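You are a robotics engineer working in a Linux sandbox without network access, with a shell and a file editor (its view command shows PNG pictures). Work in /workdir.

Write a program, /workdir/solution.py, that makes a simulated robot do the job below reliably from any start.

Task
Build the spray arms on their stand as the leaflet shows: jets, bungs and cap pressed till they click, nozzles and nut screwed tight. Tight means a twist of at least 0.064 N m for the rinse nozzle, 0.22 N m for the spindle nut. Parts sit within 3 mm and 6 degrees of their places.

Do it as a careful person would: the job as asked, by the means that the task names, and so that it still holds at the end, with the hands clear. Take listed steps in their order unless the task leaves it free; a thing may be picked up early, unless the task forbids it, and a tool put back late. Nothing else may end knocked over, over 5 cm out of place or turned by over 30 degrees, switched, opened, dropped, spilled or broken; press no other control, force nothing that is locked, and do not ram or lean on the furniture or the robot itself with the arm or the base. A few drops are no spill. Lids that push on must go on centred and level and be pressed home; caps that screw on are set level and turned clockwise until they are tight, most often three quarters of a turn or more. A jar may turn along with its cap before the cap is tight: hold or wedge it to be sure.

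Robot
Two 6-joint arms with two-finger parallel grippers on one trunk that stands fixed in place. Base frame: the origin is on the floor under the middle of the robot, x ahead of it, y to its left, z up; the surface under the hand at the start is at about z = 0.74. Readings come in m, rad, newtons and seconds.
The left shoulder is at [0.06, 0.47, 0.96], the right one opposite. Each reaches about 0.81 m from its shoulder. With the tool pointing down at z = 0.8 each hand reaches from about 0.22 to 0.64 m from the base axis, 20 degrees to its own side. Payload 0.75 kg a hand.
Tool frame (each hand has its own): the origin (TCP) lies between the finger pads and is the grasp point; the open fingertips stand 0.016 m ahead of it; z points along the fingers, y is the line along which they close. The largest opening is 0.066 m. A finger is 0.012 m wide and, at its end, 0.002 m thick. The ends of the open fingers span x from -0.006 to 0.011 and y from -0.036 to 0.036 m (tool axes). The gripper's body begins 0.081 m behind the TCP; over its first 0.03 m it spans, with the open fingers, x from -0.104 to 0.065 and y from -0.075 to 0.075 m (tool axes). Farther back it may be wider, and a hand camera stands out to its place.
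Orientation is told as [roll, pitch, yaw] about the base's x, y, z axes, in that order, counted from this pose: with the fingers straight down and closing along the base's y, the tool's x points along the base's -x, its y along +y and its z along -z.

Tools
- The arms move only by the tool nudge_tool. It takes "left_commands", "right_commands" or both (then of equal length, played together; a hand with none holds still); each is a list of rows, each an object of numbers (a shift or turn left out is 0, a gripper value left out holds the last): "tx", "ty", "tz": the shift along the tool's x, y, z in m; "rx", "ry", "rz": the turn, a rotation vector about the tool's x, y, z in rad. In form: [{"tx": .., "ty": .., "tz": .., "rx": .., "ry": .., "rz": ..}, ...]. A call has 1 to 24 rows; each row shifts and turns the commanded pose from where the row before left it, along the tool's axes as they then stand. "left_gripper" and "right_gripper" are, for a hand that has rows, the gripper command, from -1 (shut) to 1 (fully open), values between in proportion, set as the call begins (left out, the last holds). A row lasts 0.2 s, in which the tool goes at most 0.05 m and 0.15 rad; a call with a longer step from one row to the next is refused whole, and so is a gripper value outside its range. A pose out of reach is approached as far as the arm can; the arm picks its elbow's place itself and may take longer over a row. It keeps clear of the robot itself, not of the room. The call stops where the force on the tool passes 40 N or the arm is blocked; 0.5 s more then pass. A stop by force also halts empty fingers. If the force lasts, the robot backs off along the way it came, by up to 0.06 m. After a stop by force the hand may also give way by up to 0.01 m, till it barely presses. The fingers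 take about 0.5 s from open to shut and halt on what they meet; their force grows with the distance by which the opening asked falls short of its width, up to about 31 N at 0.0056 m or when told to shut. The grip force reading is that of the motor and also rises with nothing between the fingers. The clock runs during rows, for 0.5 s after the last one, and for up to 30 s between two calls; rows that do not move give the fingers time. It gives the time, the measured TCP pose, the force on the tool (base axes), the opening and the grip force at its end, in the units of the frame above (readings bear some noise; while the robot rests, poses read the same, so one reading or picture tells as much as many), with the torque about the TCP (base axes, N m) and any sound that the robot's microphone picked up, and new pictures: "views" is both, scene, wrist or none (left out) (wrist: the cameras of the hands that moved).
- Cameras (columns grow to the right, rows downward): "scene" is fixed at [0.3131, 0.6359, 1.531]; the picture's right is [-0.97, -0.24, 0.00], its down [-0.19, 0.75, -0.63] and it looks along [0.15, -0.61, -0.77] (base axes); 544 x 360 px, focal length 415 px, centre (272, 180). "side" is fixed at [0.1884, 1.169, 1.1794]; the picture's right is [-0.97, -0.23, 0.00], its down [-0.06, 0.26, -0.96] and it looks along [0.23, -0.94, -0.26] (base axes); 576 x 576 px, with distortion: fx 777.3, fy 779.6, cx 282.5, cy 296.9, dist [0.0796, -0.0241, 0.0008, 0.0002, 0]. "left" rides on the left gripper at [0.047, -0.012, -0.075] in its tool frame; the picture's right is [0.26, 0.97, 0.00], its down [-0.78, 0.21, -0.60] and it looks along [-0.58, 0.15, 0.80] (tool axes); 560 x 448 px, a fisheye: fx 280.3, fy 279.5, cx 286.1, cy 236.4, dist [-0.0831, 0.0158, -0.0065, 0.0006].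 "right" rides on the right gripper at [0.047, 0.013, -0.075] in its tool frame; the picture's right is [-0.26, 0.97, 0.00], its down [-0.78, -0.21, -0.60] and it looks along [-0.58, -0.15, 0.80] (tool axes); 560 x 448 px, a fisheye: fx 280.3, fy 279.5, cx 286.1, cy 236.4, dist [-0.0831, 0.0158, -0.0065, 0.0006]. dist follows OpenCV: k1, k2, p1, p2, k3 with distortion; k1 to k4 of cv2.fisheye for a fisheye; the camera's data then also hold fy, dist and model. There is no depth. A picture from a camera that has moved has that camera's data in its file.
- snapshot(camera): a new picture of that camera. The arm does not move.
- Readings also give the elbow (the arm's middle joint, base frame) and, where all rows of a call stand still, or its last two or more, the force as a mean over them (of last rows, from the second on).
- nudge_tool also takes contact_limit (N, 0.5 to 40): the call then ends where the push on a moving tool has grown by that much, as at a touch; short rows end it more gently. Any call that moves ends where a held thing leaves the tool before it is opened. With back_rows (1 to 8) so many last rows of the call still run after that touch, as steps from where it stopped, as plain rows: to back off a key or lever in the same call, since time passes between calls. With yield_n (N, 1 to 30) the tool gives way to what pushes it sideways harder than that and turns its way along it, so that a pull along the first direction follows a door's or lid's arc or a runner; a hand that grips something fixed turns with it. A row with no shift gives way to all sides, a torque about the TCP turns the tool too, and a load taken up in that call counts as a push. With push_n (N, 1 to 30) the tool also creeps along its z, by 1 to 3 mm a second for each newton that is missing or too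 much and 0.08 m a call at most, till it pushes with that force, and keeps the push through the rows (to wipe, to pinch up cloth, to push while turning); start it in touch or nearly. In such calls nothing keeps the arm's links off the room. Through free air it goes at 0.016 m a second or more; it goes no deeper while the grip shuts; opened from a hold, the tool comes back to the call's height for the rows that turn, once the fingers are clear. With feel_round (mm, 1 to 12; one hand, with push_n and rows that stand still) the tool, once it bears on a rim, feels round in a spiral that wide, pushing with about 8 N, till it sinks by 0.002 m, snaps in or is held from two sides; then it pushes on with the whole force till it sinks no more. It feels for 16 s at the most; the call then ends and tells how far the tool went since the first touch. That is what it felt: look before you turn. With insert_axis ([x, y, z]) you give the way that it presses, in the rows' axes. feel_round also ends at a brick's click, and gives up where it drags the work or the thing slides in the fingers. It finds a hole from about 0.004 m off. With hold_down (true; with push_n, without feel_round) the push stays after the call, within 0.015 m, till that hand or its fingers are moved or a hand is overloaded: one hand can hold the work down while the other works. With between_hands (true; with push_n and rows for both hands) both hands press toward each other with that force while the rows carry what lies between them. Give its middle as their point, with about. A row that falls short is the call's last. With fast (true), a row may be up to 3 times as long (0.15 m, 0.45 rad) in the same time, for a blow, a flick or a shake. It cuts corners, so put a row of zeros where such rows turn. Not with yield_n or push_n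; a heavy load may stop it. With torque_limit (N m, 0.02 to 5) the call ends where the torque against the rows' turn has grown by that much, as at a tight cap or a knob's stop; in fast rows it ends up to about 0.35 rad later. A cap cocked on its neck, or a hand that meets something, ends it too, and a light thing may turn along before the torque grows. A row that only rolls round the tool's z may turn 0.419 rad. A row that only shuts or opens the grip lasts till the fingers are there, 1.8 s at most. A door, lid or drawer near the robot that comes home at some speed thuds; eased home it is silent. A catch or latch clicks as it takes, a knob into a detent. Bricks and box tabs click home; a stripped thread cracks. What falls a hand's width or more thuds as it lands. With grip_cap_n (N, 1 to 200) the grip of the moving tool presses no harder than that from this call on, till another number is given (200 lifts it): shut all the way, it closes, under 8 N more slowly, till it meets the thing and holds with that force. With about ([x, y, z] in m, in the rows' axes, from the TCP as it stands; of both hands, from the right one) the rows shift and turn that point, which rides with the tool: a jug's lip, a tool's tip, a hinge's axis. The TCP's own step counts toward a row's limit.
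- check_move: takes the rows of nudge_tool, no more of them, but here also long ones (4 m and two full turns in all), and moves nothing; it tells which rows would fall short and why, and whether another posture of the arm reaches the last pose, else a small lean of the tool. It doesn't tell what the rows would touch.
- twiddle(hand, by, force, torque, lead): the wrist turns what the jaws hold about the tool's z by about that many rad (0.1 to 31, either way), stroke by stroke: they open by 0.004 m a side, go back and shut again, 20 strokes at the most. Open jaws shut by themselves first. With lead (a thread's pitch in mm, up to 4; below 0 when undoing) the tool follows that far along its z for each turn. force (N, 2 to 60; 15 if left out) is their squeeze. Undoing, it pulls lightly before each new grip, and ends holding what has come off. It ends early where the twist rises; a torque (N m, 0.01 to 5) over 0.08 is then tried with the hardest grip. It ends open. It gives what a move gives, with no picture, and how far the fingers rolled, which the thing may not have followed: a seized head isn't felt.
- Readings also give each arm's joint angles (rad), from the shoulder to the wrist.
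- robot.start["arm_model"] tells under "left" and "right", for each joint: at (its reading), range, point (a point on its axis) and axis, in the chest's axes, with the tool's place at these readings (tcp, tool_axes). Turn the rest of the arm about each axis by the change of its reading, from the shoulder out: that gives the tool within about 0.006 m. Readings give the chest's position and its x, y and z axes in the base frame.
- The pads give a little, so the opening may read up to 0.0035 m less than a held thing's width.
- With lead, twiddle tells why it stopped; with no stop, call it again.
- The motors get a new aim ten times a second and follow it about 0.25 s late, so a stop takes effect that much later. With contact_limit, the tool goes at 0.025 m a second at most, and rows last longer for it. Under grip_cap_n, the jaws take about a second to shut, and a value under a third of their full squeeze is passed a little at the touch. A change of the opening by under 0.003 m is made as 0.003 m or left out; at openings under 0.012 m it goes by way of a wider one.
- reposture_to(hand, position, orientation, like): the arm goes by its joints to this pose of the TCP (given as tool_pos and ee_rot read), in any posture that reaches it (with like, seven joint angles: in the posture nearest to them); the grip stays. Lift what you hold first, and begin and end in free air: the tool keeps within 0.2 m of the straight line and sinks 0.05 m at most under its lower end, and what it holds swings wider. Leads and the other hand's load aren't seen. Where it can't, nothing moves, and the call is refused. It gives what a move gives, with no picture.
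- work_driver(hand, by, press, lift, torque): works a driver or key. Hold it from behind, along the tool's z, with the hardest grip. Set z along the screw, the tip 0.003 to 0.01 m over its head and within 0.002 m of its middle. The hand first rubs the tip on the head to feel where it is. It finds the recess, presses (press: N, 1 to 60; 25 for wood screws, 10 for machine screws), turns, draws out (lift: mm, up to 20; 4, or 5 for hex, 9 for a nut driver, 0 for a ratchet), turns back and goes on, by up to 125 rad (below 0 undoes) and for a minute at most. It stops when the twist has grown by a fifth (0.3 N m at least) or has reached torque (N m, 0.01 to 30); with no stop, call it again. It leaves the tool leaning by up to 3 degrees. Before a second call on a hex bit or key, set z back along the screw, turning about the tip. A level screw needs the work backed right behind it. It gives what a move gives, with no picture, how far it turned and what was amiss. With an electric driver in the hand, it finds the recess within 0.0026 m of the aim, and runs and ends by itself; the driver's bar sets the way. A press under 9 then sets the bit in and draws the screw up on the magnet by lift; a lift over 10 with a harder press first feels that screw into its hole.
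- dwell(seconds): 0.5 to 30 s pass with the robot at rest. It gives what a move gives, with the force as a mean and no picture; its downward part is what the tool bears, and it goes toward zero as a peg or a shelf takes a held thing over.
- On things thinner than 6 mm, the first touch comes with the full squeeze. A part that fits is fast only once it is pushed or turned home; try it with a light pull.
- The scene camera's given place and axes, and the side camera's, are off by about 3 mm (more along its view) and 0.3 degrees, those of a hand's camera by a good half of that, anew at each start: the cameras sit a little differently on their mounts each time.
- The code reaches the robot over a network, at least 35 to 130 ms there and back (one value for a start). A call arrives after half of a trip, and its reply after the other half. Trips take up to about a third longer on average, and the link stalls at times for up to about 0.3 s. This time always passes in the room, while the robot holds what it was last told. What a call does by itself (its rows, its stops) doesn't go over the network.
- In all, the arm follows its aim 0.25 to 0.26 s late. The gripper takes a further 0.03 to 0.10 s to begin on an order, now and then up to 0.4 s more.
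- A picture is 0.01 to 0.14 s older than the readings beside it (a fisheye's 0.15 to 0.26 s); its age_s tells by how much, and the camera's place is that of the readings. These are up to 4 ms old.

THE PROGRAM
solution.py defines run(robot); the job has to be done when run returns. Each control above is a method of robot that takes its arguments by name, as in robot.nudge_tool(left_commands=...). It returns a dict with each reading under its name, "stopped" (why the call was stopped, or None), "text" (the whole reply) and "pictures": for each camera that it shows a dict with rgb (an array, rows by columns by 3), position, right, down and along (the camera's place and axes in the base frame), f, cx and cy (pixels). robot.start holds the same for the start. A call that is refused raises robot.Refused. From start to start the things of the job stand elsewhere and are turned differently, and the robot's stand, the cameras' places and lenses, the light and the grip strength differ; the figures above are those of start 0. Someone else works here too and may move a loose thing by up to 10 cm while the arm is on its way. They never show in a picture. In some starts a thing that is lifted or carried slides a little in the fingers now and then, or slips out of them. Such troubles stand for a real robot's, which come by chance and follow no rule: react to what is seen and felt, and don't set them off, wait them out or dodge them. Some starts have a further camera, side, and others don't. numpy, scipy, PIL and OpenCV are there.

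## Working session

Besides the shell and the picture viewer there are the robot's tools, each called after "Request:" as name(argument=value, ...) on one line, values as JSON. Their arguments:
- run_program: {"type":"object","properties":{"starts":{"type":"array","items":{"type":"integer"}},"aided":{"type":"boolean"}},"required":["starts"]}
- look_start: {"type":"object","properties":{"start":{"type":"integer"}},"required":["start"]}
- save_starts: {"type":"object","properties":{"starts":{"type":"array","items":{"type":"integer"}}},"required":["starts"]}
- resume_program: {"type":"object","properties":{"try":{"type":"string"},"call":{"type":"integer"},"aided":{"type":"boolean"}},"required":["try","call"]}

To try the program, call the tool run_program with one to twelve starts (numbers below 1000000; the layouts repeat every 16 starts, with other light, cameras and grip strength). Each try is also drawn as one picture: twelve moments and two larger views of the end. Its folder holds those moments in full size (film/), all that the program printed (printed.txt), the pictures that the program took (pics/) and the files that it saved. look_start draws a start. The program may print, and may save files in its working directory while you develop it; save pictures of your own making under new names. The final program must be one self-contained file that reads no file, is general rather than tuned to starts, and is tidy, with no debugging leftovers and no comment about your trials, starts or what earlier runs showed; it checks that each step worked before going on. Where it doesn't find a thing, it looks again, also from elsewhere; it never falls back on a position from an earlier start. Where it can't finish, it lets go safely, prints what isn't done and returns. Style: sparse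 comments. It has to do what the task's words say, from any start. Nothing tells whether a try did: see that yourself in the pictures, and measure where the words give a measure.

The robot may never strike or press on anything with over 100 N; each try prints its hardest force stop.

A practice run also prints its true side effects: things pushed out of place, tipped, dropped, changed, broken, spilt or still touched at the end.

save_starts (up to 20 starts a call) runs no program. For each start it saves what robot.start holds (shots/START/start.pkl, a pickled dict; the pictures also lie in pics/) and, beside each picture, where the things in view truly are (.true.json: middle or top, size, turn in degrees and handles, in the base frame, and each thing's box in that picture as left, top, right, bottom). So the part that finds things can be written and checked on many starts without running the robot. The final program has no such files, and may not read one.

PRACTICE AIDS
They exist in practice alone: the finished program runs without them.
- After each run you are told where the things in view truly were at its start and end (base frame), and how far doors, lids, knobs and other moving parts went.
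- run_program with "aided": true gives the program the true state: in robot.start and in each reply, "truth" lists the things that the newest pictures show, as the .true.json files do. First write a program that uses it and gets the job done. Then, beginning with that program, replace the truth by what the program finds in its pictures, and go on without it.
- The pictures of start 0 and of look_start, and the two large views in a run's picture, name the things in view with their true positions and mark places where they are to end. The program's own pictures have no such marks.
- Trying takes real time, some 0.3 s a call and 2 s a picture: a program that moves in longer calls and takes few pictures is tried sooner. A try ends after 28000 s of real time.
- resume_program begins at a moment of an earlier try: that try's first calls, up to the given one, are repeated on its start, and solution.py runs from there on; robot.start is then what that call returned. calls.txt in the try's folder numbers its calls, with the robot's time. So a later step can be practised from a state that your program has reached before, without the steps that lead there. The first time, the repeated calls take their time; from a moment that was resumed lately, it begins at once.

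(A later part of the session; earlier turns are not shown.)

Request:
run_program(starts=[32,33,34,35,36,37,38,39,40,42,45,46], aided=true)

```text
start 32: the program ran to its end; ended at 1510 s after 655 calls; force stops 0; side effects: none; picture: runs/034_start32/film.png
truly, at the start (base frame, m): spindle stand middle [0.46, -0.044, 0.801], turned -90.0 degrees; wide wash arm middle [0.446, 0.291, 0.753], turned 0.0 degrees; narrow rinse arm middle [0.44, -0.387, 0.751], turned 0.0 degrees; bearing ring middle [0.44, -0.268, 0.755], turned 90.0 degrees; bearing ring middle [0.44, -0.322, 0.755], turned 90.0 degrees; spacer sleeve middle [0.366, -0.335, 0.754], turned 13.0 degrees; wash jet middle [0.333, 0.218, 0.751], turned -66.0 degrees; wash jet middle [0.371, 0.179, 0.756], turned 90.0 degrees; wash jet middle [0.4, 0.249, 0.751], turned -153.0 degrees; wash jet middle [0.421, 0.179, 0.756], turned 90.0 degrees; wash jet middle [0.45, 0.223, 0.751], turned -123.0 degrees; wash jet middle [0.471, 0.179, 0.756], turned 90.0 degrees; end bung middle [0.508, 0.24, 0.754], turned -103.0 degrees; end bung middle [0.524, 0.112, 0.75], turned 56.0 degrees; rinse nozzle middle [0.284, -0.188, 0.75], turned 81.0 degrees; rinse nozzle middle [0.385, -0.449, 0.749], turned -178.0 degrees
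truly, at the end (base frame, m): spindle stand middle [0.395, -0.017, 0.801], turned -115.0 degrees; wide wash arm middle [0.394, -0.017, 0.781], turned 65.0 degrees; narrow rinse arm middle [0.395, -0.017, 0.817], turned -25.0 degrees; bearing ring middle [0.395, -0.018, 0.768], turned 126.0 degrees; bearing ring middle [0.395, -0.018, 0.828], turned 155.0 degrees; spacer sleeve middle [0.394, -0.017, 0.8], turned -31.0 degrees; wash jet middle [0.378, -0.053, 0.793], turned 91.0 degrees; wash jet middle [0.364, -0.082, 0.793], turned -174.0 degrees; wash jet middle [0.411, 0.02, 0.793], turned -175.0 degrees; wash jet middle [0.424, 0.049, 0.793], turned 146.0 degrees; wash jet middle [0.438, 0.078, 0.793], turned 91.0 degrees; wash jet middle [0.351, -0.111, 0.793], turned -139.0 degrees; end bung middle [0.451, 0.107, 0.792], turned 159.0 degrees; end bung middle [0.338, -0.14, 0.792], turned 32.0 degrees; rinse nozzle middle [0.342, 0.008, 0.827], turned 144.0 degrees; rinse nozzle middle [0.501, -0.067, 0.827], turned 61.0 degrees
undone [] t 1510

start 33: the program ran to its end; ended at 1641 s after 840 calls; force stops 0; side effects: none; picture: runs/034_start33/film.png
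truly, at the start (base frame, m): spindle stand middle [0.57, 0.019, 0.801], turned -111.0 degrees; wide wash arm middle [0.54, 0.332, 0.753], turned 0.0 degrees; narrow rinse arm middle [0.54, -0.337, 0.751], turned 0.0 degrees; bearing ring middle [0.54, -0.218, 0.755], turned 90.0 degrees; bearing ring middle [0.54, -0.272, 0.755], turned 90.0 degrees; spacer sleeve middle [0.422, -0.248, 0.754], turned -5.0 degrees; wash jet middle [0.465, 0.265, 0.756], turned 90.0 degrees; wash jet middle [0.465, 0.22, 0.756], turned 90.0 degrees; wash jet middle [0.504, 0.432, 0.747], turned -124.0 degrees; wash jet middle [0.515, 0.22, 0.756], turned 90.0 degrees; wash jet middle [0.565, 0.293, 0.751], turned -54.0 degrees; wash jet middle [0.565, 0.22, 0.756], turned 90.0 degrees; end bung middle [0.62, 0.265, 0.756], turned 90.0 degrees; end bung middle [0.62, 0.22, 0.756], turned 90.0 degrees; rinse nozzle middle [0.442, -0.193, 0.754], turned -158.0 degrees; rinse nozzle middle [0.507, -0.391, 0.75], turned 79.0 degrees
truly, at the end (base frame, m): spindle stand middle [0.438, -0.002, 0.801], turned -104.0 degrees; wide wash arm middle [0.438, -0.002, 0.781], turned -105.0 degrees; narrow rinse arm middle [0.438, -0.002, 0.817], turned 166.0 degrees; bearing ring middle [0.438, -0.003, 0.768], turned 105.0 degrees; bearing ring middle [0.438, -0.003, 0.828], turned 146.0 degrees; spacer sleeve middle [0.438, -0.003, 0.8], turned -13.0 degrees; wash jet middle [0.456, 0.067, 0.793], turned 126.0 degrees; wash jet middle [0.464, 0.098, 0.793], turned 145.0 degrees; wash jet middle [0.428, -0.041, 0.793], turned 172.0 degrees; wash jet middle [0.448, 0.036, 0.793], turned -24.0 degrees; wash jet middle [0.411, -0.103, 0.793], turned 134.0 degrees; wash jet middle [0.42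, -0.072, 0.793], turned 36.0 degrees; end bung middle [0.472, 0.129, 0.792], turned 136.0 degrees; end bung middle [0.403, -0.134, 0.792], turned 46.0 degrees; rinse nozzle middle [0.324, 0.027, 0.827], turned -93.0 degrees; rinse nozzle middle [0.552, -0.031, 0.827], turned 56.0 degrees
undone [] t 1641

start 34: the program ran to its end; ended at 1547 s after 704 calls; force stops 0; side effects: none; picture: runs/034_start34/film.png
truly, at the start (base frame, m): spindle stand middle [0.465, 0.033, 0.801], turned -95.0 degrees; wide wash arm middle [0.44, 0.332, 0.753], turned 0.0 degrees; narrow rinse arm middle [0.44, -0.337, 0.751], turned 0.0 degrees; bearing ring middle [0.44, -0.218, 0.755], turned 90.0 degrees; bearing ring middle [0.44, -0.272, 0.755], turned 90.0 degrees; spacer sleeve middle [0.5, -0.218, 0.754], turned 90.0 degrees; wash jet middle [0.365, 0.265, 0.756], turned 90.0 degrees; wash jet middle [0.365, 0.22, 0.756], turned 90.0 degrees; wash jet middle [0.415, 0.394, 0.747], turned -167.0 degrees; wash jet middle [0.415, 0.22, 0.756], turned 90.0 degrees; wash jet middle [0.437, 0.264, 0.751], turned -62.0 degrees; wash jet middle [0.465, 0.22, 0.756], turned 90.0 degrees; end bung middle [0.52, 0.265, 0.756], turned 90.0 degrees; end bung middle [0.625, 0.13, 0.75], turned -89.0 degrees; rinse nozzle middle [0.334, -0.14, 0.75], turned 38.0 degrees; rinse nozzle middle [0.413, -0.16, 0.749], turned 2.0 degrees
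truly, at the end (base frame, m): spindle stand middle [0.388, 0.035, 0.801], turned -93.0 degrees; wide wash arm middle [0.389, 0.036, 0.781], turned -93.0 degrees; narrow rinse arm middle [0.389, 0.035, 0.817], turned 177.0 degrees; bearing ring middle [0.388, 0.035, 0.828], turned 38.0 degrees; bearing ring middle [0.388, 0.035, 0.768], turned 116.0 degrees; spacer sleeve middle [0.389, 0.035, 0.8], turned 154.0 degrees; wash jet middle [0.391, 0.076, 0.793], turned 46.0 degrees; wash jet middle [0.394, 0.14, 0.793], turned 27.0 degrees; wash jet middle [0.384, -0.068, 0.793], turned -171.0 degrees; wash jet middle [0.392, 0.108, 0.793], turned 18.0 degrees; wash jet middle [0.385, -0.036, 0.793], turned -119.0 degrees; wash jet middle [0.387, -0.004, 0.793], turned 25.0 degrees; end bung middle [0.395, 0.171, 0.792], turned -3.0 degrees; end bung middle [0.382, -0.1, 0.792], turned -131.0 degrees; rinse nozzle middle [0.507, 0.029, 0.827], turned 149.0 degrees; rinse nozzle middle [0.447, 0.032, 0.827], turned -14.0 degrees
undone [] t 1547

start 35: the program ran to its end; ended at 1378 s after 615 calls; force stops 0; side effects: none; picture: runs/034_start35/film.png
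truly, at the start (base frame, m): spindle stand middle [0.492, -0.065, 0.801], turned 6.0 degrees; wide wash arm middle [0.435, 0.283, 0.753], turned -3.0 degrees; narrow rinse arm middle [0.44, -0.387, 0.751], turned 0.0 degrees; bearing ring middle [0.44, -0.268, 0.755], turned 90.0 degrees; bearing ring middle [0.44, -0.322, 0.755], turned 90.0 degrees; spacer sleeve middle [0.5, -0.268, 0.754], turned 90.0 degrees; wash jet middle [0.374, 0.326, 0.753], turned -70.0 degrees; wash jet middle [0.354, 0.175, 0.756], turned 87.0 degrees; wash jet middle [0.474, 0.362, 0.747], turned 8.0 degrees; wash jet middle [0.403, 0.172, 0.756], turned 87.0 degrees; wash jet middle [0.456, 0.214, 0.756], turned 87.0 degrees; wash jet middle [0.453, 0.169, 0.756], turned 87.0 degrees; end bung middle [0.511, 0.211, 0.756], turned 87.0 degrees; end bung middle [0.588, 0.091, 0.75], turned 110.0 degrees; rinse nozzle middle [0.38, -0.214, 0.75], turned -160.0 degrees; rinse nozzle middle [0.417, -0.423, 0.754], turned 136.0 degrees
truly, at the end (base frame, m): spindle stand middle [0.386, -0.023, 0.801], turned -6.0 degrees; wide wash arm middle [0.387, -0.023, 0.781], turned -6.0 degrees; narrow rinse arm middle [0.386, -0.023, 0.817], turned 84.0 degrees; bearing ring middle [0.387, -0.023, 0.768], turned 125.0 degrees; bearing ring middle [0.386, -0.023, 0.828], turned 124.0 degrees; spacer sleeve middle [0.387, -0.023, 0.8], turned 44.0 degrees; wash jet middle [0.426, -0.027, 0.793], turned 62.0 degrees; wash jet middle [0.283, -0.011, 0.793], turned 151.0 degrees; wash jet middle [0.49, -0.034, 0.793], turned 146.0 degrees; wash jet middle [0.347, -0.018, 0.793], turned 121.0 degrees; wash jet middle [0.315, -0.015, 0.793], turned 133.0 degrees; wash jet middle [0.458, -0.03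, 0.793], turned 73.0 degrees; end bung middle [0.251, -0.008, 0.792], turned 131.0 degrees; end bung middle [0.522, -0.037, 0.792], turned 93.0 degrees; rinse nozzle middle [0.373, -0.14, 0.827], turned -127.0 degrees; rinse nozzle middle [0.38, -0.081, 0.827], turned 110.0 degrees
undone [] t 1378

start 36: the program ran to its end; ended at 1415 s after 596 calls; force stops 0; side effects: none; picture: runs/034_start36/film.png
truly, at the start (base frame, m): spindle stand middle [0.48, -0.089, 0.801], turned 34.0 degrees; wide wash arm middle [0.442, 0.245, 0.753], turned 0.0 degrees; narrow rinse arm middle [0.44, -0.437, 0.751], turned 0.0 degrees; bearing ring middle [0.44, -0.318, 0.755], turned 90.0 degrees; bearing ring middle [0.44, -0.372, 0.755], turned 90.0 degrees; spacer sleeve middle [0.5, -0.318, 0.754], turned 90.0 degrees; wash jet middle [0.44, 0.194, 0.751], turned 95.0 degrees; wash jet middle [0.367, 0.133, 0.756], turned 90.0 degrees; wash jet middle [0.336, 0.2, 0.751], turned 53.0 degrees; wash jet middle [0.417, 0.133, 0.756], turned 90.0 degrees; wash jet middle [0.491, 0.19, 0.751], turned 137.0 degrees; wash jet middle [0.467, 0.133, 0.756], turned 90.0 degrees; end bung middle [0.416, 0.282, 0.754], turned -81.0 degrees; end bung middle [0.522, 0.133, 0.756], turned 90.0 degrees; rinse nozzle middle [0.395, -0.336, 0.754], turned 169.0 degrees; rinse nozzle middle [0.368, -0.264, 0.75], turned 175.0 degrees
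truly, at the end (base frame, m): spindle stand middle [0.382, -0.05, 0.801], turned 6.0 degrees; wide wash arm middle [0.383, -0.05, 0.781], turned -174.0 degrees; narrow rinse arm middle [0.382, -0.05, 0.817], turned 96.0 degrees; bearing ring middle [0.382, -0.05, 0.768], turned 127.0 degrees; bearing ring middle [0.383, -0.05, 0.828], turned 116.0 degrees; spacer sleeve middle [0.382, -0.05, 0.8], turned -155.0 degrees; wash jet middle [0.454, -0.042, 0.794], turned 86.0 degrees; wash jet middle [0.279, -0.06, 0.793], turned 177.0 degrees; wash jet middle [0.486, -0.039, 0.793], turned 95.0 degrees; wash jet middle [0.343, -0.054, 0.793], turned 148.0 degrees; wash jet middle [0.422, -0.045, 0.793], turned -24.0 degrees; wash jet middle [0.311, -0.057, 0.793], turned -3.0 degrees; end bung middle [0.247, -0.064, 0.792], turned -63.0 degrees; end bung middle [0.518, -0.035, 0.792], turned 56.0 degrees; rinse nozzle middle [0.388, -0.107, 0.827], turned 175.0 degrees; rinse nozzle middle [0.376, 0.008, 0.827], turned -130.0 degrees
undone [] t 1415

start 37: the program ran to its end; ended at 1514 s after 686 calls; force stops 0; side effects: none; picture: runs/034_start37/film.png
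truly, at the start (base frame, m): spindle stand middle [0.485, 0.006, 0.801], turned 175.0 degrees; wide wash arm middle [0.431, 0.313, 0.753], turned 4.0 degrees; narrow rinse arm middle [0.44, -0.337, 0.751], turned 0.0 degrees; bearing ring middle [0.44, -0.218, 0.755], turned 90.0 degrees; bearing ring middle [0.44, -0.272, 0.755], turned 90.0 degrees; spacer sleeve middle [0.321, -0.194, 0.754], turned -111.0 degrees; wash jet middle [0.362, 0.266, 0.751], turned -24.0 degrees; wash jet middle [0.365, 0.195, 0.756], turned 94.0 degrees; wash jet middle [0.421, 0.396, 0.747], turned 11.0 degrees; wash jet middle [0.415, 0.199, 0.756], turned 94.0 degrees; wash jet middle [0.429, 0.248, 0.751], turned 46.0 degrees; wash jet middle [0.465, 0.203, 0.756], turned 94.0 degrees; end bung middle [0.516, 0.252, 0.756], turned 94.0 degrees; end bung middle [0.52, 0.207, 0.756], turned 94.0 degrees; rinse nozzle middle [0.476, -0.159, 0.749], turned 0.0 degrees; rinse nozzle middle [0.369, -0.155, 0.749], turned -1.0 degrees
truly, at the end (base frame, m): spindle stand middle [0.407, 0.009, 0.801], turned 177.0 degrees; wide wash arm middle [0.408, 0.009, 0.781], turned -3.0 degrees; narrow rinse arm middle [0.406, 0.009, 0.817], turned 87.0 degrees; bearing ring middle [0.407, 0.009, 0.768], turned 106.0 degrees; bearing ring middle [0.407, 0.008, 0.828], turned 89.0 degrees; spacer sleeve middle [0.407, 0.009, 0.8], turned -104.0 degrees; wash jet middle [0.511, 0.003, 0.793], turned 100.0 degrees; wash jet middle [0.368, 0.012, 0.793], turned 141.0 degrees; wash jet middle [0.479, 0.005, 0.793], turned -91.0 degrees; wash jet middle [0.336, 0.014, 0.793], turned 142.0 degrees; wash jet middle [0.447, 0.007, 0.793], turned 67.0 degrees; wash jet middle [0.304, 0.016,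 0.793], turned 142.0 degrees; end bung middle [0.272, 0.018, 0.792], turned 141.0 degrees; end bung middle [0.543, 0.001, 0.792], turned 31.0 degrees; rinse nozzle middle [0.413, 0.127, 0.827], turned -142.0 degrees; rinse nozzle middle [0.41, 0.067, 0.827], turned -27.0 degrees
undone [] t 1514

start 38: the program ran to its end; ended at 1955 s after 861 calls; force stops 0; side effects: none; picture: runs/034_start38/film.png
truly, at the start (base frame, m): spindle stand middle [0.503, -0.014, 0.801], turned -62.0 degrees; wide wash arm middle [0.49, 0.332, 0.753], turned 0.0 degrees; narrow rinse arm middle [0.49, -0.337, 0.751], turned 0.0 degrees; bearing ring middle [0.49, -0.218, 0.755], turned 90.0 degrees; bearing ring middle [0.49, -0.272, 0.755], turned 90.0 degrees; spacer sleeve middle [0.55, -0.218, 0.754], turned 90.0 degrees; wash jet middle [0.483, 0.4, 0.747], turned 83.0 degrees; wash jet middle [0.415, 0.22, 0.756], turned 90.0 degrees; wash jet middle [0.377, 0.246, 0.751], turned -37.0 degrees; wash jet middle [0.465, 0.22, 0.756], turned 90.0 degrees; wash jet middle [0.461, 0.405, 0.747], turned -148.0 degrees; wash jet middle [0.515, 0.22, 0.756], turned 90.0 degrees; end bung middle [0.511, 0.413, 0.751], turned -6.0 degrees; end bung middle [0.582, 0.163, 0.75], turned 172.0 degrees; rinse nozzle middle [0.39, -0.22, 0.756], turned 90.0 degrees; rinse nozzle middle [0.561, -0.395, 0.75], turned 130.0 degrees
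truly, at the end (base frame, m): spindle stand middle [0.396, 0.013, 0.801], turned -82.0 degrees; wide wash arm middle [0.397, 0.013, 0.781], turned 98.0 degrees; narrow rinse arm middle [0.397, 0.013, 0.817], turned -173.0 degrees; bearing ring middle [0.396, 0.013, 0.768], turned 128.0 degrees; bearing ring middle [0.396, 0.013, 0.828], turned 88.0 degrees; spacer sleeve middle [0.397, 0.013, 0.8], turned 173.0 degrees; wash jet middle [0.411, -0.09, 0.793], turned 132.0 degrees; wash jet middle [0.387, 0.084, 0.793], turned -3.0 degrees; wash jet middle [0.402, -0.027, 0.793], turned -116.0 degrees; wash jet middle [0.391, 0.052, 0.793], turned 27.0 degrees; wash jet middle [0.406, -0.059, 0.793], turned 131.0 degrees; wash jet middle [0.382, 0.116, 0.793], turned 129.0 degrees; end bung middle [0.378, 0.147, 0.792], turned 45.0 degrees; end bung middle [0.415, -0.122, 0.792], turned -170.0 degrees; rinse nozzle middle [0.339, 0.006, 0.827], turned 58.0 degrees; rinse nozzle middle [0.454, 0.021, 0.827], turned 119.0 degrees
undone [] t 1955

start 39: the program ran to its end; ended at 1380 s after 648 calls; force stops 0; side effects: none; picture: runs/034_start39/film.png
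truly, at the start (base frame, m): spindle stand middle [0.472, -0.025, 0.801], turned -85.0 degrees; wide wash arm middle [0.44, 0.282, 0.753], turned 0.0 degrees; narrow rinse arm middle [0.44, -0.387, 0.751], turned 0.0 degrees; bearing ring middle [0.44, -0.268, 0.755], turned 90.0 degrees; bearing ring middle [0.44, -0.322, 0.755], turned 90.0 degrees; spacer sleeve middle [0.5, -0.215, 0.75], turned 0.0 degrees; wash jet middle [0.365, 0.215, 0.756], turned 90.0 degrees; wash jet middle [0.365, 0.17, 0.756], turned 90.0 degrees; wash jet middle [0.48, 0.344, 0.747], turned 98.0 degrees; wash jet middle [0.415, 0.17, 0.756], turned 90.0 degrees; wash jet middle [0.465, 0.215, 0.756], turned 90.0 degrees; wash jet middle [0.465, 0.17, 0.756], turned 90.0 degrees; end bung middle [0.52, 0.215, 0.756], turned 90.0 degrees; end bung middle [0.63, 0.092, 0.75], turned 41.0 degrees; rinse nozzle middle [0.315, -0.297, 0.754], turned 128.0 degrees; rinse nozzle middle [0.406, -0.197, 0.75], turned -8.0 degrees
truly, at the end (base frame, m): spindle stand middle [0.4, -0.022, 0.801], turned -110.0 degrees; wide wash arm middle [0.399, -0.021, 0.781], turned 70.0 degrees; narrow rinse arm middle [0.4, -0.022, 0.817], turned -20.0 degrees; bearing ring middle [0.4, -0.021, 0.768], turned 120.0 degrees; bearing ring middle [0.4, -0.022, 0.828], turned 140.0 degrees; spacer sleeve middle [0.399, -0.022, 0.8], turned 55.0 degrees; wash jet middle [0.424, 0.046, 0.793], turned 18.0 degrees; wash jet middle [0.413, 0.016, 0.793], turned 21.0 degrees; wash jet middle [0.363, -0.119, 0.793], turned 162.0 degrees; wash jet middle [0.435, 0.076, 0.793], turned 150.0 degrees; wash jet middle [0.386, -0.059, 0.793], turned 58.0 degrees; wash jet middle [0.375, -0.089, 0.793], turned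 79.0 degrees; end bung middle [0.446, 0.106, 0.792], turned 8.0 degrees; end bung middle [0.353, -0.149, 0.792], turned 12.0 degrees; rinse nozzle middle [0.455, -0.042, 0.827], turned 88.0 degrees; rinse nozzle middle [0.29, 0.02, 0.827], turned -59.0 degrees
undone [] t 1380

start 40: the program ran to its end; ended at 1720 s after 733 calls; force stops 0; side effects: none; picture: runs/034_start40/film.png
truly, at the start (base frame, m): spindle stand middle [0.504, 0.077, 0.801], turned 6.0 degrees; wide wash arm middle [0.49, 0.382, 0.753], turned 0.0 degrees; narrow rinse arm middle [0.49, -0.287, 0.751], turned 0.0 degrees; bearing ring middle [0.491, -0.168, 0.755], turned 91.0 degrees; bearing ring middle [0.49, -0.222, 0.755], turned 90.0 degrees; spacer sleeve middle [0.492, -0.098, 0.75], turned 133.0 degrees; wash jet middle [0.434, 0.324, 0.751], turned 3.0 degrees; wash jet middle [0.415, 0.27, 0.756], turned 90.0 degrees; wash jet middle [0.534, 0.326, 0.751], turned 114.0 degrees; wash jet middle [0.465, 0.27, 0.756], turned 90.0 degrees; wash jet middle [0.532, 0.45, 0.75], turned 87.0 degrees; wash jet middle [0.515, 0.27, 0.756], turned 90.0 degrees; end bung middle [0.57, 0.315, 0.756], turned 90.0 degrees; end bung middle [0.57, 0.27, 0.756], turned 90.0 degrees; rinse nozzle middle [0.39, -0.247, 0.754], turned 106.0 degrees; rinse nozzle middle [0.38, -0.191, 0.753], turned 21.0 degrees
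truly, at the end (base frame, m): spindle stand middle [0.4, 0.038, 0.801], turned 12.0 degrees; wide wash arm middle [0.401, 0.038, 0.781], turned 12.0 degrees; narrow rinse arm middle [0.4, 0.039, 0.817], turned -78.0 degrees; bearing ring middle [0.4, 0.038, 0.828], turned 112.0 degrees; bearing ring middle [0.4, 0.038, 0.768], turned 123.0 degrees; spacer sleeve middle [0.401, 0.038, 0.8], turned 125.0 degrees; wash jet middle [0.44, 0.047, 0.793], turned 99.0 degrees; wash jet middle [0.299, 0.017, 0.793], turned -9.0 degrees; wash jet middle [0.471, 0.054, 0.793], turned 147.0 degrees; wash jet middle [0.33, 0.023, 0.793], turned -9.0 degrees; wash jet middle [0.503, 0.06, 0.793], turned 103.0 degrees; wash jet middle [0.362, 0.03, 0.793], turned -28.0 degrees; end bung middle [0.268, 0.01, 0.792], turned 121.0 degrees; end bung middle [0.534, 0.067, 0.792], turned -98.0 degrees; rinse nozzle middle [0.424, -0.077, 0.827], turned 177.0 degrees; rinse nozzle middle [0.388, 0.096, 0.827], turned 0.0 degrees
undone [] t 1720

start 42: the program ran to its end; ended at 1644 s after 777 calls; force stops 0; side effects: none; picture: runs/034_start42/film.png
truly, at the start (base frame, m): spindle stand middle [0.582, -0.014, 0.801], turned -89.0 degrees; wide wash arm middle [0.54, 0.332, 0.753], turned 0.0 degrees; narrow rinse arm middle [0.532, -0.342, 0.751], turned 0.0 degrees; bearing ring middle [0.533, -0.223, 0.755], turned 90.0 degrees; bearing ring middle [0.533, -0.277, 0.755], turned 90.0 degrees; spacer sleeve middle [0.567, -0.156, 0.75], turned 136.0 degrees; wash jet middle [0.448, 0.293, 0.751], turned -49.0 degrees; wash jet middle [0.465, 0.22, 0.756], turned 90.0 degrees; wash jet middle [0.515, 0.265, 0.756], turned 90.0 degrees; wash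 jet middle [0.515, 0.22, 0.756], turned 90.0 degrees; wash jet middle [0.596, 0.263, 0.751], turned -57.0 degrees; wash jet middle [0.565, 0.22, 0.756], turned 90.0 degrees; end bung middle [0.514, 0.392, 0.75], turned -110.0 degrees; end bung middle [0.653, 0.135, 0.75], turned -57.0 degrees; rinse nozzle middle [0.485, -0.247, 0.754], turned -32.0 degrees; rinse nozzle middle [0.475, -0.408, 0.749], turned 9.0 degrees
truly, at the end (base frame, m): spindle stand middle [0.429, 0.027, 0.801], turned -88.0 degrees; wide wash arm middle [0.428, 0.028, 0.781], turned -88.0 degrees; narrow rinse arm middle [0.429, 0.027, 0.817], turned -178.0 degrees; bearing ring middle [0.429, 0.027, 0.768], turned 131.0 degrees; bearing ring middle [0.428, 0.027, 0.828], turned 21.0 degrees; spacer sleeve middle [0.429, 0.027, 0.8], turned 131.0 degrees; wash jet middle [0.432, -0.076, 0.793], turned 96.0 degrees; wash jet middle [0.426, 0.1, 0.793], turned 111.0 degrees; wash jet middle [0.425, 0.132, 0.793], turned 102.0 degrees; wash jet middle [0.427, 0.068, 0.793], turned 151.0 degrees; wash jet middle [0.431, -0.044, 0.793], turned 158.0 degrees; wash jet middle [0.43, -0.012, 0.793], turned -9.0 degrees; end bung middle [0.424, 0.164, 0.792], turned -147.0 degrees; end bung middle [0.433, -0.108, 0.792], turned -95.0 degrees; rinse nozzle middle [0.311, 0.024, 0.827], turned 39.0 degrees; rinse nozzle middle [0.487, 0.029, 0.827], turned 11.0 degrees
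undone [] t 1644

start 45: the program ran to its end; ended at 964 s after 853 calls; force stops 0; side effects: sa jet2 is still touched; picture: runs/034_start45/film.png
truly, at the start (base frame, m): spindle stand middle [0.514, -0.059, 0.801], turned -83.0 degrees; wide wash arm middle [0.44, 0.282, 0.753], turned 0.0 degrees; narrow rinse arm middle [0.44, -0.387, 0.751], turned 0.0 degrees; bearing ring middle [0.44, -0.268, 0.755], turned 90.0 degrees; bearing ring middle [0.44, -0.322, 0.755], turned 90.0 degrees; spacer sleeve middle [0.326, -0.332, 0.754], turned -11.0 degrees; wash jet middle [0.365, 0.215, 0.756], turned 90.0 degrees; wash jet middle [0.365, 0.17, 0.756], turned 90.0 degrees; wash jet middle [0.471, 0.356, 0.747], turned 100.0 degrees; wash jet middle [0.415, 0.17, 0.756], turned 90.0 degrees; wash jet middle [0.359, 0.349, 0.75], turned 83.0 degrees; wash jet middle [0.465, 0.17, 0.756], turned 90.0 degrees; end bung middle [0.52, 0.215, 0.756], turned 90.0 degrees; end bung middle [0.519, 0.097, 0.75], turned 56.0 degrees; rinse nozzle middle [0.359, -0.473, 0.75], turned 169.0 degrees; rinse nozzle middle [0.395, -0.21, 0.75], turned -14.0 degrees
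truly, at the end (base frame, m): spindle stand middle [0.395, -0.034, 0.801], turned -114.0 degrees; wide wash arm middle [0.395, -0.033, 0.781], turned 66.0 degrees; narrow rinse arm middle [0.44, -0.387, 0.751], turned 0.0 degrees; bearing ring middle [0.394, -0.034, 0.768], turned 138.0 degrees; bearing ring middle [0.44, -0.322, 0.755], turned 90.0 degrees; spacer sleeve middle [0.326, -0.332, 0.754], turned -11.0 degrees; wash jet middle [0.425, 0.032, 0.793], turned -19.0 degrees; wash jet middle [0.438, 0.061, 0.793], turned 165.0 degrees; wash jet middle [0.294, 0.362, 0.956], turned 82.0 degrees; wash jet middle [0.412, 0.003, 0.793], turned 3.0 degrees; wash jet middle [0.359, 0.349, 0.75], turned 83.0 degrees; wash jet middle [0.365, -0.099, 0.793], turned 85.0 degrees; end bung middle [0.519, 0.216, 0.756], turned 89.0 degrees; end bung middle [0.519, 0.097, 0.75], turned 56.0 degrees; rinse nozzle middle [0.359, -0.473, 0.75], turned 169.0 degrees; rinse nozzle middle [0.395, -0.21, 0.75], turned -14.0 degrees
undone ['jet', 'jet', 'bung', 'bung', 'spacer', 'narrow arm', 'nozzle', 'nozzle', 'nozzle', 'nozzle', 'ring', 'nut', 'cap'] t 964

start 46: the program ran to its end; ended at 1362 s after 621 calls; force stops 0; side effects: none; picture: runs/034_start46/film.png
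truly, at the start (base frame, m): spindle stand middle [0.483, -0.019, 0.801], turned -10.0 degrees; wide wash arm middle [0.446, 0.288, 0.753], turned 0.0 degrees; narrow rinse arm middle [0.44, -0.387, 0.751], turned 0.0 degrees; bearing ring middle [0.44, -0.268, 0.755], turned 90.0 degrees; bearing ring middle [0.44, -0.322, 0.755], turned 90.0 degrees; spacer sleeve middle [0.5, -0.268, 0.754], turned 90.0 degrees; wash jet middle [0.371, 0.222, 0.756], turned 90.0 degrees; wash jet middle [0.37, 0.177, 0.756], turned 90.0 degrees; wash jet middle [0.403, 0.209, 0.751], turned 7.0 degrees; wash jet middle [0.42, 0.177, 0.756], turned 90.0 degrees; wash jet middle [0.336, 0.21, 0.751], turned 5.0 degrees; wash jet middle [0.47, 0.176, 0.756], turned 90.0 degrees; end bung middle [0.509, 0.236, 0.754], turned -42.0 degrees; end bung middle [0.518, 0.148, 0.754], turned 109.0 degrees; rinse nozzle middle [0.474, -0.175, 0.75], turned -53.0 degrees; rinse nozzle middle [0.33, -0.237, 0.754], turned 153.0 degrees
truly, at the end (base frame, m): spindle stand middle [0.404, -0.008, 0.801], turned -10.0 degrees; wide wash arm middle [0.403, -0.008, 0.781], turned -10.0 degrees; narrow rinse arm middle [0.403, -0.008, 0.817], turned 80.0 degrees; bearing ring middle [0.404, -0.008, 0.768], turned 131.0 degrees; bearing ring middle [0.403, -0.008, 0.828], turned 110.0 degrees; spacer sleeve middle [0.403, -0.008, 0.8], turned -173.0 degrees; wash jet middle [0.301, 0.011, 0.793], turned 1.0 degrees; wash jet middle [0.332, 0.005, 0.793], turned 140.0 degrees; wash jet middle [0.506, -0.027, 0.793], turned 101.0 degrees; wash jet middle [0.364, -0.001, 0.793], turned 110.0 degrees; wash jet middle [0.474, -0.021, 0.793], turned 61.0 degrees; wash jet middle [0.443, -0.015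, 0.793], turned 121.0 degrees; end bung middle [0.27, 0.017, 0.792], turned 18.0 degrees; end bung middle [0.537, -0.033, 0.792], turned 158.0 degrees; rinse nozzle middle [0.424, 0.109, 0.827], turned 145.0 degrees; rinse nozzle middle [0.382, -0.124, 0.827], turned 123.0 degrees
undone [] t 1362
```

```bash
cd /workdir; grep -n '^--- ' runs/034_start45/log.txt | head -30; grep -n '!!' runs/034_start45/log.txt | head -20
```

```text
1:--- s001 call 0 t 0 cpu 1
5:--- s002 call 25 t 87 cpu 29
28:--- s003 call 42 t 136 cpu 30
48:--- s004 call 54 t 163 cpu 32
68:--- s005 call 68 t 197 cpu 34
92:--- s006 call 83 t 232 cpu 39
116:--- s007 call 99 t 270 cpu 43
140:--- s008 call 112 t 301 cpu 48
164:--- s009 call 127 t 336 cpu 53
183:--- s010 call 144 t 364 cpu 56
196:--- s011 call 156 t 374 cpu 56
209:--- s012 call 168 t 384 cpu 56
222:--- s013 call 180 t 394 cpu 56
235:--- s014 call 192 t 405 cpu 56
248:--- s015 call 204 t 415 cpu 56
261:--- s016 call 216 t 425 cpu 56
274:--- s017 call 228 t 435 cpu 56
287:--- s018 call 240 t 445 cpu 57
300:--- s019 call 252 t 456 cpu 57
313:--- s020 call 264 t 466 cpu 57
326:--- s021 call 276 t 476 cpu 57
339:--- s022 call 288 t 486 cpu 57
352:--- s023 call 300 t 496 cpu 57
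365:--- s024 call 312 t 506 cpu 57
378:--- s025 call 324 t 516 cpu 57
391:--- s026 call 336 t 527 cpu 58
404:--- s027 call 348 t 537 cpu 58
417:--- s028 call 360 t 547 cpu 58
430:--- s029 call 372 t 557 cpu 58
443:--- s030 call 384 t 567 cpu 58
173:  !! Trouble the left arm fell short: out of reach
176:  !! Trouble the left arm fell short: out of reach
179:  !! Trouble the left arm fell short: out of reach
182:  !! Trouble the left arm fell short: out of reach
186:  !! Trouble the left arm fell short: out of reach
189:  !! Trouble the left arm fell short: out of reach
192:  !! Trouble the left arm fell short: out of reach
195:  !! Trouble the left arm fell short: out of reach
199:  !! Trouble the left arm fell short: out of reach
202:  !! Trouble the left arm fell short: out of reach
205:  !! Trouble the left arm fell short: out of reach
208:  !! Trouble the left arm fell short: out of reach
212:  !! Trouble the left arm fell short: out of reach
215:  !! Trouble the left arm fell short: out of reach
218:  !! Trouble the left arm fell short: out of reach
221:  !! Trouble the left arm fell short: out of reach
225:  !! Trouble the left arm fell short: out of reach
228:  !! Trouble the left arm fell short: out of reach
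231:  !! Trouble the left arm fell short: out of reach
234:  !! Trouble the left arm fell short: out of reach
```

```bash
cd /workdir; grep -n -B28 -A3 '=> filled' runs/034_start36/log.txt | grep -E 'place|heard|=> filled|press_again' | head -60
```

```text
38-place R goal ring x0 z24  @49 142s
50:    => filled True done True proud 0.0 [([382.0, -51.0, 768.0], 0, 127.0)]
58-place L goal wide arm x0 z32  @63 176s
70:    => filled True done True proud 0.0 [([382.0, -50.0, 781.0], 0, -174.0)]
78-place L goal jet x-104 z10  @80 221s
87-  heard snap stopped None @88
94:    => filled True done True proud 0.0 [([278.0, -60.0, 793.0], 0, 177.0)]
102-place L goal jet x-72 z10  @97 259s
111-  heard snap stopped None @105
118:    => filled True done True proud 0.0 [([310.0, -57.0, 793.0], 0, -2.0)]
126-place L goal jet x-40 z10  @114 299s
139-  heard snap stopped None @125
146:    => filled True done True proud 0.0 [([342.0, -54.0, 793.0], 0, 148.0)]
154-place L goal jet x40 z10  @135 347s
163-  heard snap stopped None @143
173:    => filled True done True proud 0.0 [([421.0, -45.0, 793.0], 0, -24.0)]
181-place L goal jet x72 z10  @159 420s
191-  heard snap stopped None @167
193-  heard pop stopped None @168
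199:    => filled True done True proud 0.0 [([454.0, -42.0, 794.0], 0, 86.0)]
221-place L goal jet x104 z10  @189 500s
230-  heard snap stopped None @197
237:    => filled True done True proud 0.0 [([486.0, -39.0, 793.0], 0, 94.0)]
245-place L goal bung x-136 z10  @207 540s
254-  heard snap stopped None @214
261:    => filled True done False proud 0.0 [([248.0, -64.0, 793.0], 1, -63.0)]
263-press_again goal bung x-136 z10  @218 564s
277:    => filled True done True proud 0.0 [([248.0, -64.0, 792.0], 0, -63.0)]
302-place L goal bung x136 z10  @249 638s
311-  heard snap stopped None @257
318:    => filled True done False proud 0.0 [([518.0, -35.0, 793.0], 2, 56.0)]
320-press_again goal bung x136 z10  @261 662s
334:    => filled True done True proud 0.0 [([518.0, -35.0, 792.0], 0, 57.0)]
342-place R goal spacer x0 z50  @281 701s
354:    => filled True done True proud 0.0 [([382.0, -51.0, 800.0], 0, -155.0)]
362-place R goal narrow arm x0 z70  @298 739s
374:    => filled True done True proud 0.0 [([383.0, -50.0, 817.0], 0, 96.0)]
382-place R goal nozzle x-58 z6  @314 775s
394:    => filled True done False proud 3.0 [([389.0, -108.0, 830.0], 0, 175.0)]
429:    => filled True done True proud 0.0 [([388.0, -108.0, 827.0], 0, 175.0)]
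437-place R goal nozzle x58 z6  @357 874s
450:    => filled True done False proud 3.3 [([376.0, 8.0, 830.0], 0, -129.0)]
489:    => filled True done True proud 0.0 [([377.0, 8.0, 827.0], 0, -130.0)]
497-place R goal nozzle x-118 z6  @404 979s
509:    => filled True done False proud 3.3 []
551:    => filled True done True proud 0.0 []
559-place R goal nozzle x118 z6  @455 1087s
572:    => filled True done False proud 3.1 []
611:    => filled True done True proud 0.0 []
619-place R goal ring x0 z84  @505 1207s
631:    => filled True done True proud 0.0 [([382.0, -50.0, 768.0], 0, 127.0), ([383.0, -50.0, 828.0], 0, 116.0)]
639-place R goal nut x0 z92  @517 1235s
651:    => filled True done False proud 9.0 []
708:    => filled True done True proud 0.0 []
716-place R goal cap x0 z111  @583 1387s
727-  heard snap stopped None @591
734:    => filled True done True proud 0.0 []
```

```bash
cd /workdir; sed -n 160,196p runs/034_start45/log.txt | cut -c1-260; sed -n 5,28p runs/034_start45/log.txt | cut -c1-200; echo; sed -n 174,232p runs/034_start36/log.txt | cut -c1-220; grep -c 'heard pop' runs/03[0-4]_start*/log.txt | grep -v ':0'
```

```text
  examine L goal jet x72 z10  @126 332s
    fit#37 fit_stand 0.87 529 [-0.1 -0.  -0.3  1.4 -1.5 -0.9 -0.1  0.1  1.6] [-0.6  0.  -1.1 -4. ]
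    fit#38 behold 0.91 53 [-0.  -0.1  0.1  2.6 -5.8 -0. ] 
    => filled True done True proud 0.0 [([365.0, -99.0, 793.0], 0, 85.0)]
--- s009 call 127 t 336 cpu 53
pick L jet(471,354,747 t90 h11 tr1) 10  @127 336s
  fit#39 pick 0.88 73 [-0.9  1.3 -0.6 -0.5  2.5 -5.4] 
  settle [2.4 0.1 0.6] [ 1.  -0.1 -0.3]
  grip 5.0 w13.6 g24 F[-6.  1.  2.]
  fit#40 check_held 0.80 43 [ 1.   0.1 -0.1  1.2  9.6 -1.5] 
  -> True [484,360,783 y10 t-40] cost 1.5
place L goal jet x40 z10  @133 353s
  text left hand out of reach, approached as far as the arm can: row 6 (row 6: joint 5 at its end (1 is at the shoulder); short by 0.017 m and 0.017 rad)
  !! Trouble the left arm fell short: out of reach
recover   @135 356s
  text left hand out of reach, approached as far as the arm can: row 1 (row 1: joint 5 at its end (1 is at the shoulder); short by 0.009 m and 0.0 rad)
  !! Trouble the left arm fell short: out of reach
recover   @138 359s
  text left hand out of reach, approached as far as the arm can: row 1 (row 1: joint 5 at its end (1 is at the shoulder); short by 0.011 m and 0.0 rad)
  !! Trouble the left arm fell short: out of reach
recover   @141 361s
  text left hand out of reach, approached as far as the arm can: row 1 (row 1: joint 5 at its end (1 is at the shoulder); short by 0.01 m and 0.0 rad)
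  !! Trouble the left arm fell short: out of reach
--- s010 call 144 t 364 cpu 56
recover   @144 364s
  text left hand out of reach, approached as far as the arm can: row 1 (row 1: joint 5 at its end (1 is at the shoulder); short by 0.01 m and 0.0 rad)
  !! Trouble the left arm fell short: out of reach
recover   @147 366s
  text left hand out of reach, approached as far as the arm can: row 1 (row 1: joint 5 at its end (1 is at the shoulder); short by 0.01 m and 0.0 rad)
  !! Trouble the left arm fell short: out of reach
recover   @150 369s
  text left hand out of reach, approached as far as the arm can: row 1 (row 1: joint 5 at its end (1 is at the shoulder); short by 0.011 m and 0.0 rad)
  !! Trouble the left arm fell short: out of reach
recover   @153 371s
  text left hand out of reach, approached as far as the arm can: row 1 (row 1: joint 5 at its end (1 is at the shoulder); short by 0.01 m and 0.0 rad)
  !! Trouble the left arm fell short: out of reach
--- s011 call 156 t 374 cpu 56
--- s002 call 25 t 87 cpu 29
haul   @25 87s
  best_haul  [L,R] -1.6  @25 87s
    -> [R,[458,-139,775 y-1 t15],[350,-115,775 y-22 t15]]
  fit#1 fit_stand 0.91 260 [ 0.2  0.  -0.6 -3.1 -1.5 -1.   0.  -0.2  1.7] 
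  settle [-1.1 -0.5  0.5]
  grip 0.0 w11.9 g32 F[-4. -4.  6.]
  pull R [-108.   24.    0.] [  -0.    -0.  -356.8]  @28 115s
    lead [-9.4  0.2  0.5] w11.9 g32 F[13. -1. -4.]
    lead [-11.2   1.2  -0. ] w11.9 g32 F[11. -1. -3.]
    lead [-10.7   1.8  -0.2] w11.9 g32 F[13.  0. -6.]
    lead [-10.6   1.7   0.2] w11.9 g31 F[13. -1. -2.]
    lead [-10.9   1.9   0.1] w11.9 g32 F[13. -1. -6.]
    lead [-10.3   2.2  -0.2] w11.9 g32 F[12. -1. -2.]
    lead [-10.8   3.1   0.1] w11.9 g32 F[13. -4.  2.]
    lead [-11.4   3.5   0.1] w11.9 g32 F[14. -1. -7.]
    lead [-9.7  3.5 -0.1] w11.9 g32 F[14. -4. -1.]
    lead [-6.1  2.4  0.2] w11.9 g32 F[12. -5. -3.]
  grip 30.0 w29.9 g0 F[ 0.  0. -1.]
  fit#2 fit_stand 0.89 519 [ -0.1   0.    0.3  -2.6   0.5   0.7  -0.3   2.4 -21.4] 
  best_haul  [L,R] -1.6  @42 136s
    -> None
  -> stand(395,-35,743 t0 h-114 tr1) strain 1.0
--- s003 call 42 t 136 cpu 30

--- s009 call 151 t 394 cpu 51
pick L jet(439,198,750 t90 h-175 tr1) 61  @151 394s
  fit#42 pick 0.93 77 [ -0.6  -2.   -0.4   1.5 -18.   -2.2] 
  settle [-1.2  1.2 -1.7] [-0.3  1.  -0.9] [0.2 0.1 0.1]
  grip 5.0 w13.6 g25 F[-1.  0.  1.]
  fit#43 check_held 0.86 32 [  0.6   0.1   0.3  -0.5 -11.2  -0.7] 
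  -> True [428,197,791 y5 t35] cost 2.2
place L goal jet x72 z10  @159 420s
  fit#44 check_held 0.89 33 [ 0.3 -0.1 -0.7 -0.4 20.2 -0.6] 
  fit#45 fit_stand 0.90 556 [ 0.1 -0.1  0.8 -4.1  1.4  0.8 -0.1  0.1 -1.2] [-0.4  0.6 -0.7  0.7]
  insert L goal jet x72 z10 [453,-38,780 y7 t0] False  @161 430s
    settle [-0.5 -0.9  0.2] [-0.  -0.1  0.3]
    lead [ 0.7 -1.  -6.5] w13.6 g26 F[-4.  2.  1.]
    sunk [ 0.6 -0.9  5.2]
    worked [ 0.3 -0.4  0.1]
    -> True [ 0.3 -0.4  0.1] [456,-27,800 y77 t-54] w13.6 g26 F[-1.  0.  7.]
  lead [ 0.1 -0.3 -0.8] w13.6 g25 F[ 2. -1. 18.]
  heard snap stopped None @167
  lead [ 0.2 -0.  -0.3] w13.6 g25 F[ 4. -4. 26.]
  heard pop stopped None @168
  lead [0.1 0.1 1.2] w13.6 g26 F[-3.  2.  6.]
  grip 23.1 w23.8 g0 F[-0. -0. -1.]
  examine L goal jet x72 z10  @170 444s
    fit#46 fit_stand 0.90 464 [ 0.  -0.1  0.7 -0.9  2.4  0.1  0.   0.1 -0. ] [ 0.2  0.  -0.8  1.6]
    fit#47 behold 0.98 57 [ 0.1  0.1 -1.1 -5.7  2.5 -0. ] 
    => filled True done True proud 0.0 [([454.0, -42.0, 794.0], 0, 86.0)]
--- s010 call 171 t 448 cpu 55
pick L jet(334,203,750 t90 h143 tr1) 54  @171 448s
  fit#48 pick 0.82 69 [ -0.3  -0.4  -0.3 -12.5 -16.6   4.5] 
  settle [-1.3  1.6 -1.5] [-0.6  0.6 -0.4]
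  grip 5.0 w13.6 g26 F[-2.  1.  2.]
  fit#49 check_held 0.85 42 [  0.8  -0.1  -0.8   0.  -10.1   0.8] 
  -> True [333,203,792 y-37 t0] cost 0.2
set_down L [jet(392,236,752 t90 h180 tr0)]  @177 467s
  fit#50 check_held 0.86 43 [-0.1  0.1  0.3  0.   1.5  0. ] 
  settle [-0.4  0.6  0.1]
  grip 23.1 w23.8 g0 F[-2.  1.  1.]
--- s011 call 181 t 474 cpu 58
inspect jet(392,236,752 t90 h180 tr0)  @181 474s
  -> [jet(393,236,750 t90 h-180 tr2)] 
--- s012 call 183 t 483 cpu 59
pick L jet(393,236,750 t90 h-180 tr2) 10  @183 483s
  fit#51 pick 0.84 69 [-1.  -1.8 -0.3  0.1 -9.9 -6.7] 
  settle [-1.   1.7 -0.6] [-0.5  0.5 -0.6]
  grip 5.0 w13.6 g26 F[-2.  1.  1.]
  fit#52 check_held 0.73 38 [-0.   0.  -0.5  2.8 14.1 -3.3] 
  -> True [377,234,787 y-180 t-40] cost 1.4
place L goal jet x104 z10  @189 500s
  fit#53 check_held 0.92 48 [  0.2  -0.   -0.4   1.3 -30.6  -1.6] 
  fit#54 fit_stand 0.81 468 [-0.2  0.1  0.3 -5.  -3.1  0.5  0.2 -0.2 -2.5] [ 0.2  0.4 -1.5  2.3]
  insert L goal jet x104 z10 [485,-35,780 y6 t0] False  @191 507s
    settle [-1.   0.3 -1.2] [-1.5  0.5  0.1] [-1.1 -0.8 -2.1]
    lead [-0.2 -1.5 -7.9] w13.6 g25 F[-2.  2.  1.]
    sunk [ 0.7 -0.8  6.2]
    worked [0.1 0.1 0.7]
    -> True [0.1 0.1 0.7] [486,-29,806 y-93 t48] w13.6 g25 F[-3.  2.  8.]
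  heard snap stopped None @197
  lead [ 0.1 -0.1 -0.9] w13.6 g26 F[ 2.  0. 21.]
  lead [ 0.2 -0.1  0.3] w13.6 g25 F[-0.  1.  7.]
runs/032_start15/log.txt:1
runs/034_start36/log.txt:1
```

```bash
cd /workdir; sed -n 128,146p runs/034_start45/calls.txt | cut -c1-400; cat src/d_chain.py
```

```text
128 343.5 s nudge_tool
129 345.6 s nudge_tool
130 348.0 s nudge_tool
131 350.0 s nudge_tool
132 351.1 s nudge_tool
133 353.1 s nudge_tool
134 355.4 s nudge_tool
135 356.3 s reposture_to
136 357.1 s reposture_to
137 358.0 s nudge_tool
138 358.8 s reposture_to
139 359.6 s reposture_to
140 360.5 s nudge_tool
141 361.3 s reposture_to
142 362.1 s reposture_to
143 363.0 s nudge_tool
144 363.8 s reposture_to
145 364.7 s reposture_to
146 365.6 s nudge_tool
class Chain:
    """An arm's geometry. Joints: heading, upper arm from upright, elbow, forearm roll, wrist pitch, wrist roll."""

    LOW = np.array([-2.9, -1.5, 0.25, -2.9, 0.14, -2.95])
    HIGH = np.array([2.9, 1.41, 2.8, 2.9, 2.14, 2.95])

    def __init__(self, model, chest):
        point = np.array(model["point"])
        self.shoulder = point[1] + chest
        self.upper, self.fore = norm(point[3] - point[1]), norm(point[5] - point[3])
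        self.hand = norm(model["tcp"] - point[5])
        self.used = [i for i, (low, high) in enumerate(model["range"]) if high > low]
        q = self.joints(frame(model["tcp"] + chest, nearest_turn(np.array(model["tool_axes"]).T)))
        self.signs = np.sign((self.links(q)[1] * np.array(model["axis"])[self.used]).sum(1))
        self.zero = q - self.signs * np.array(model["at"])[self.used]

    def from_readings(self, angles):
        return self.zero + self.signs * np.array(angles)[self.used]

    def links(self, q):
        R, p, axes, points = np.eye(3), self.shoulder, [], []
        for angle, axis, length in zip(q, (EZ, EY, EY, EZ, EY, EZ), (0, self.upper, self.fore, 0, 0, self.hand)):
            axes.append(R @ axis)
            points.append(p)
            R = R @ turn(axis * angle)
            p = p + R[:, 2] * length
        return frame(p, R), np.array(axes), np.array(points)

    def pose(self, q):
        return self.links(q)[0]

    def jacobian(self, q, at=None):
        T, axes, points = self.links(q)
        return np.vstack([np.cross(axes, (T[:3, 3] if at is None else at) - points).T, axes.T])

    def joints(self, T):
        """The joint positions for one pose or an array of them. A pose that is too far off is drawn in."""
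        d = T[..., :3, 3] - self.hand * T[..., :3, 2] - self.shoulder
        cosine = ((d * d).sum(-1) - self.upper ** 2 - self.fore ** 2) / (2 * self.upper * self.fore)
        bend = np.maximum(np.arccos(np.clip(cosine, -1, 1)), self.LOW[2])
        lift = np.arctan2(norm(d[..., :2], axis=-1), d[..., 2])
        lift = lift - np.arctan2(self.fore * np.sin(bend), self.upper + self.fore * np.cos(bend))
        M = spin(1, -lift - bend) @ spin(2, -heading(d)) @ T[..., :3, :3]
        return np.stack([heading(d), lift, bend, heading(M[..., 2]), np.arccos(np.clip(M[..., 2, 2], -1, 1)),
                         np.arctan2(M[..., 2, 1], -M[..., 2, 0])], -1)

    def slack(self, q):
        return np.minimum(q - self.LOW, self.HIGH - q).min(-1)
```

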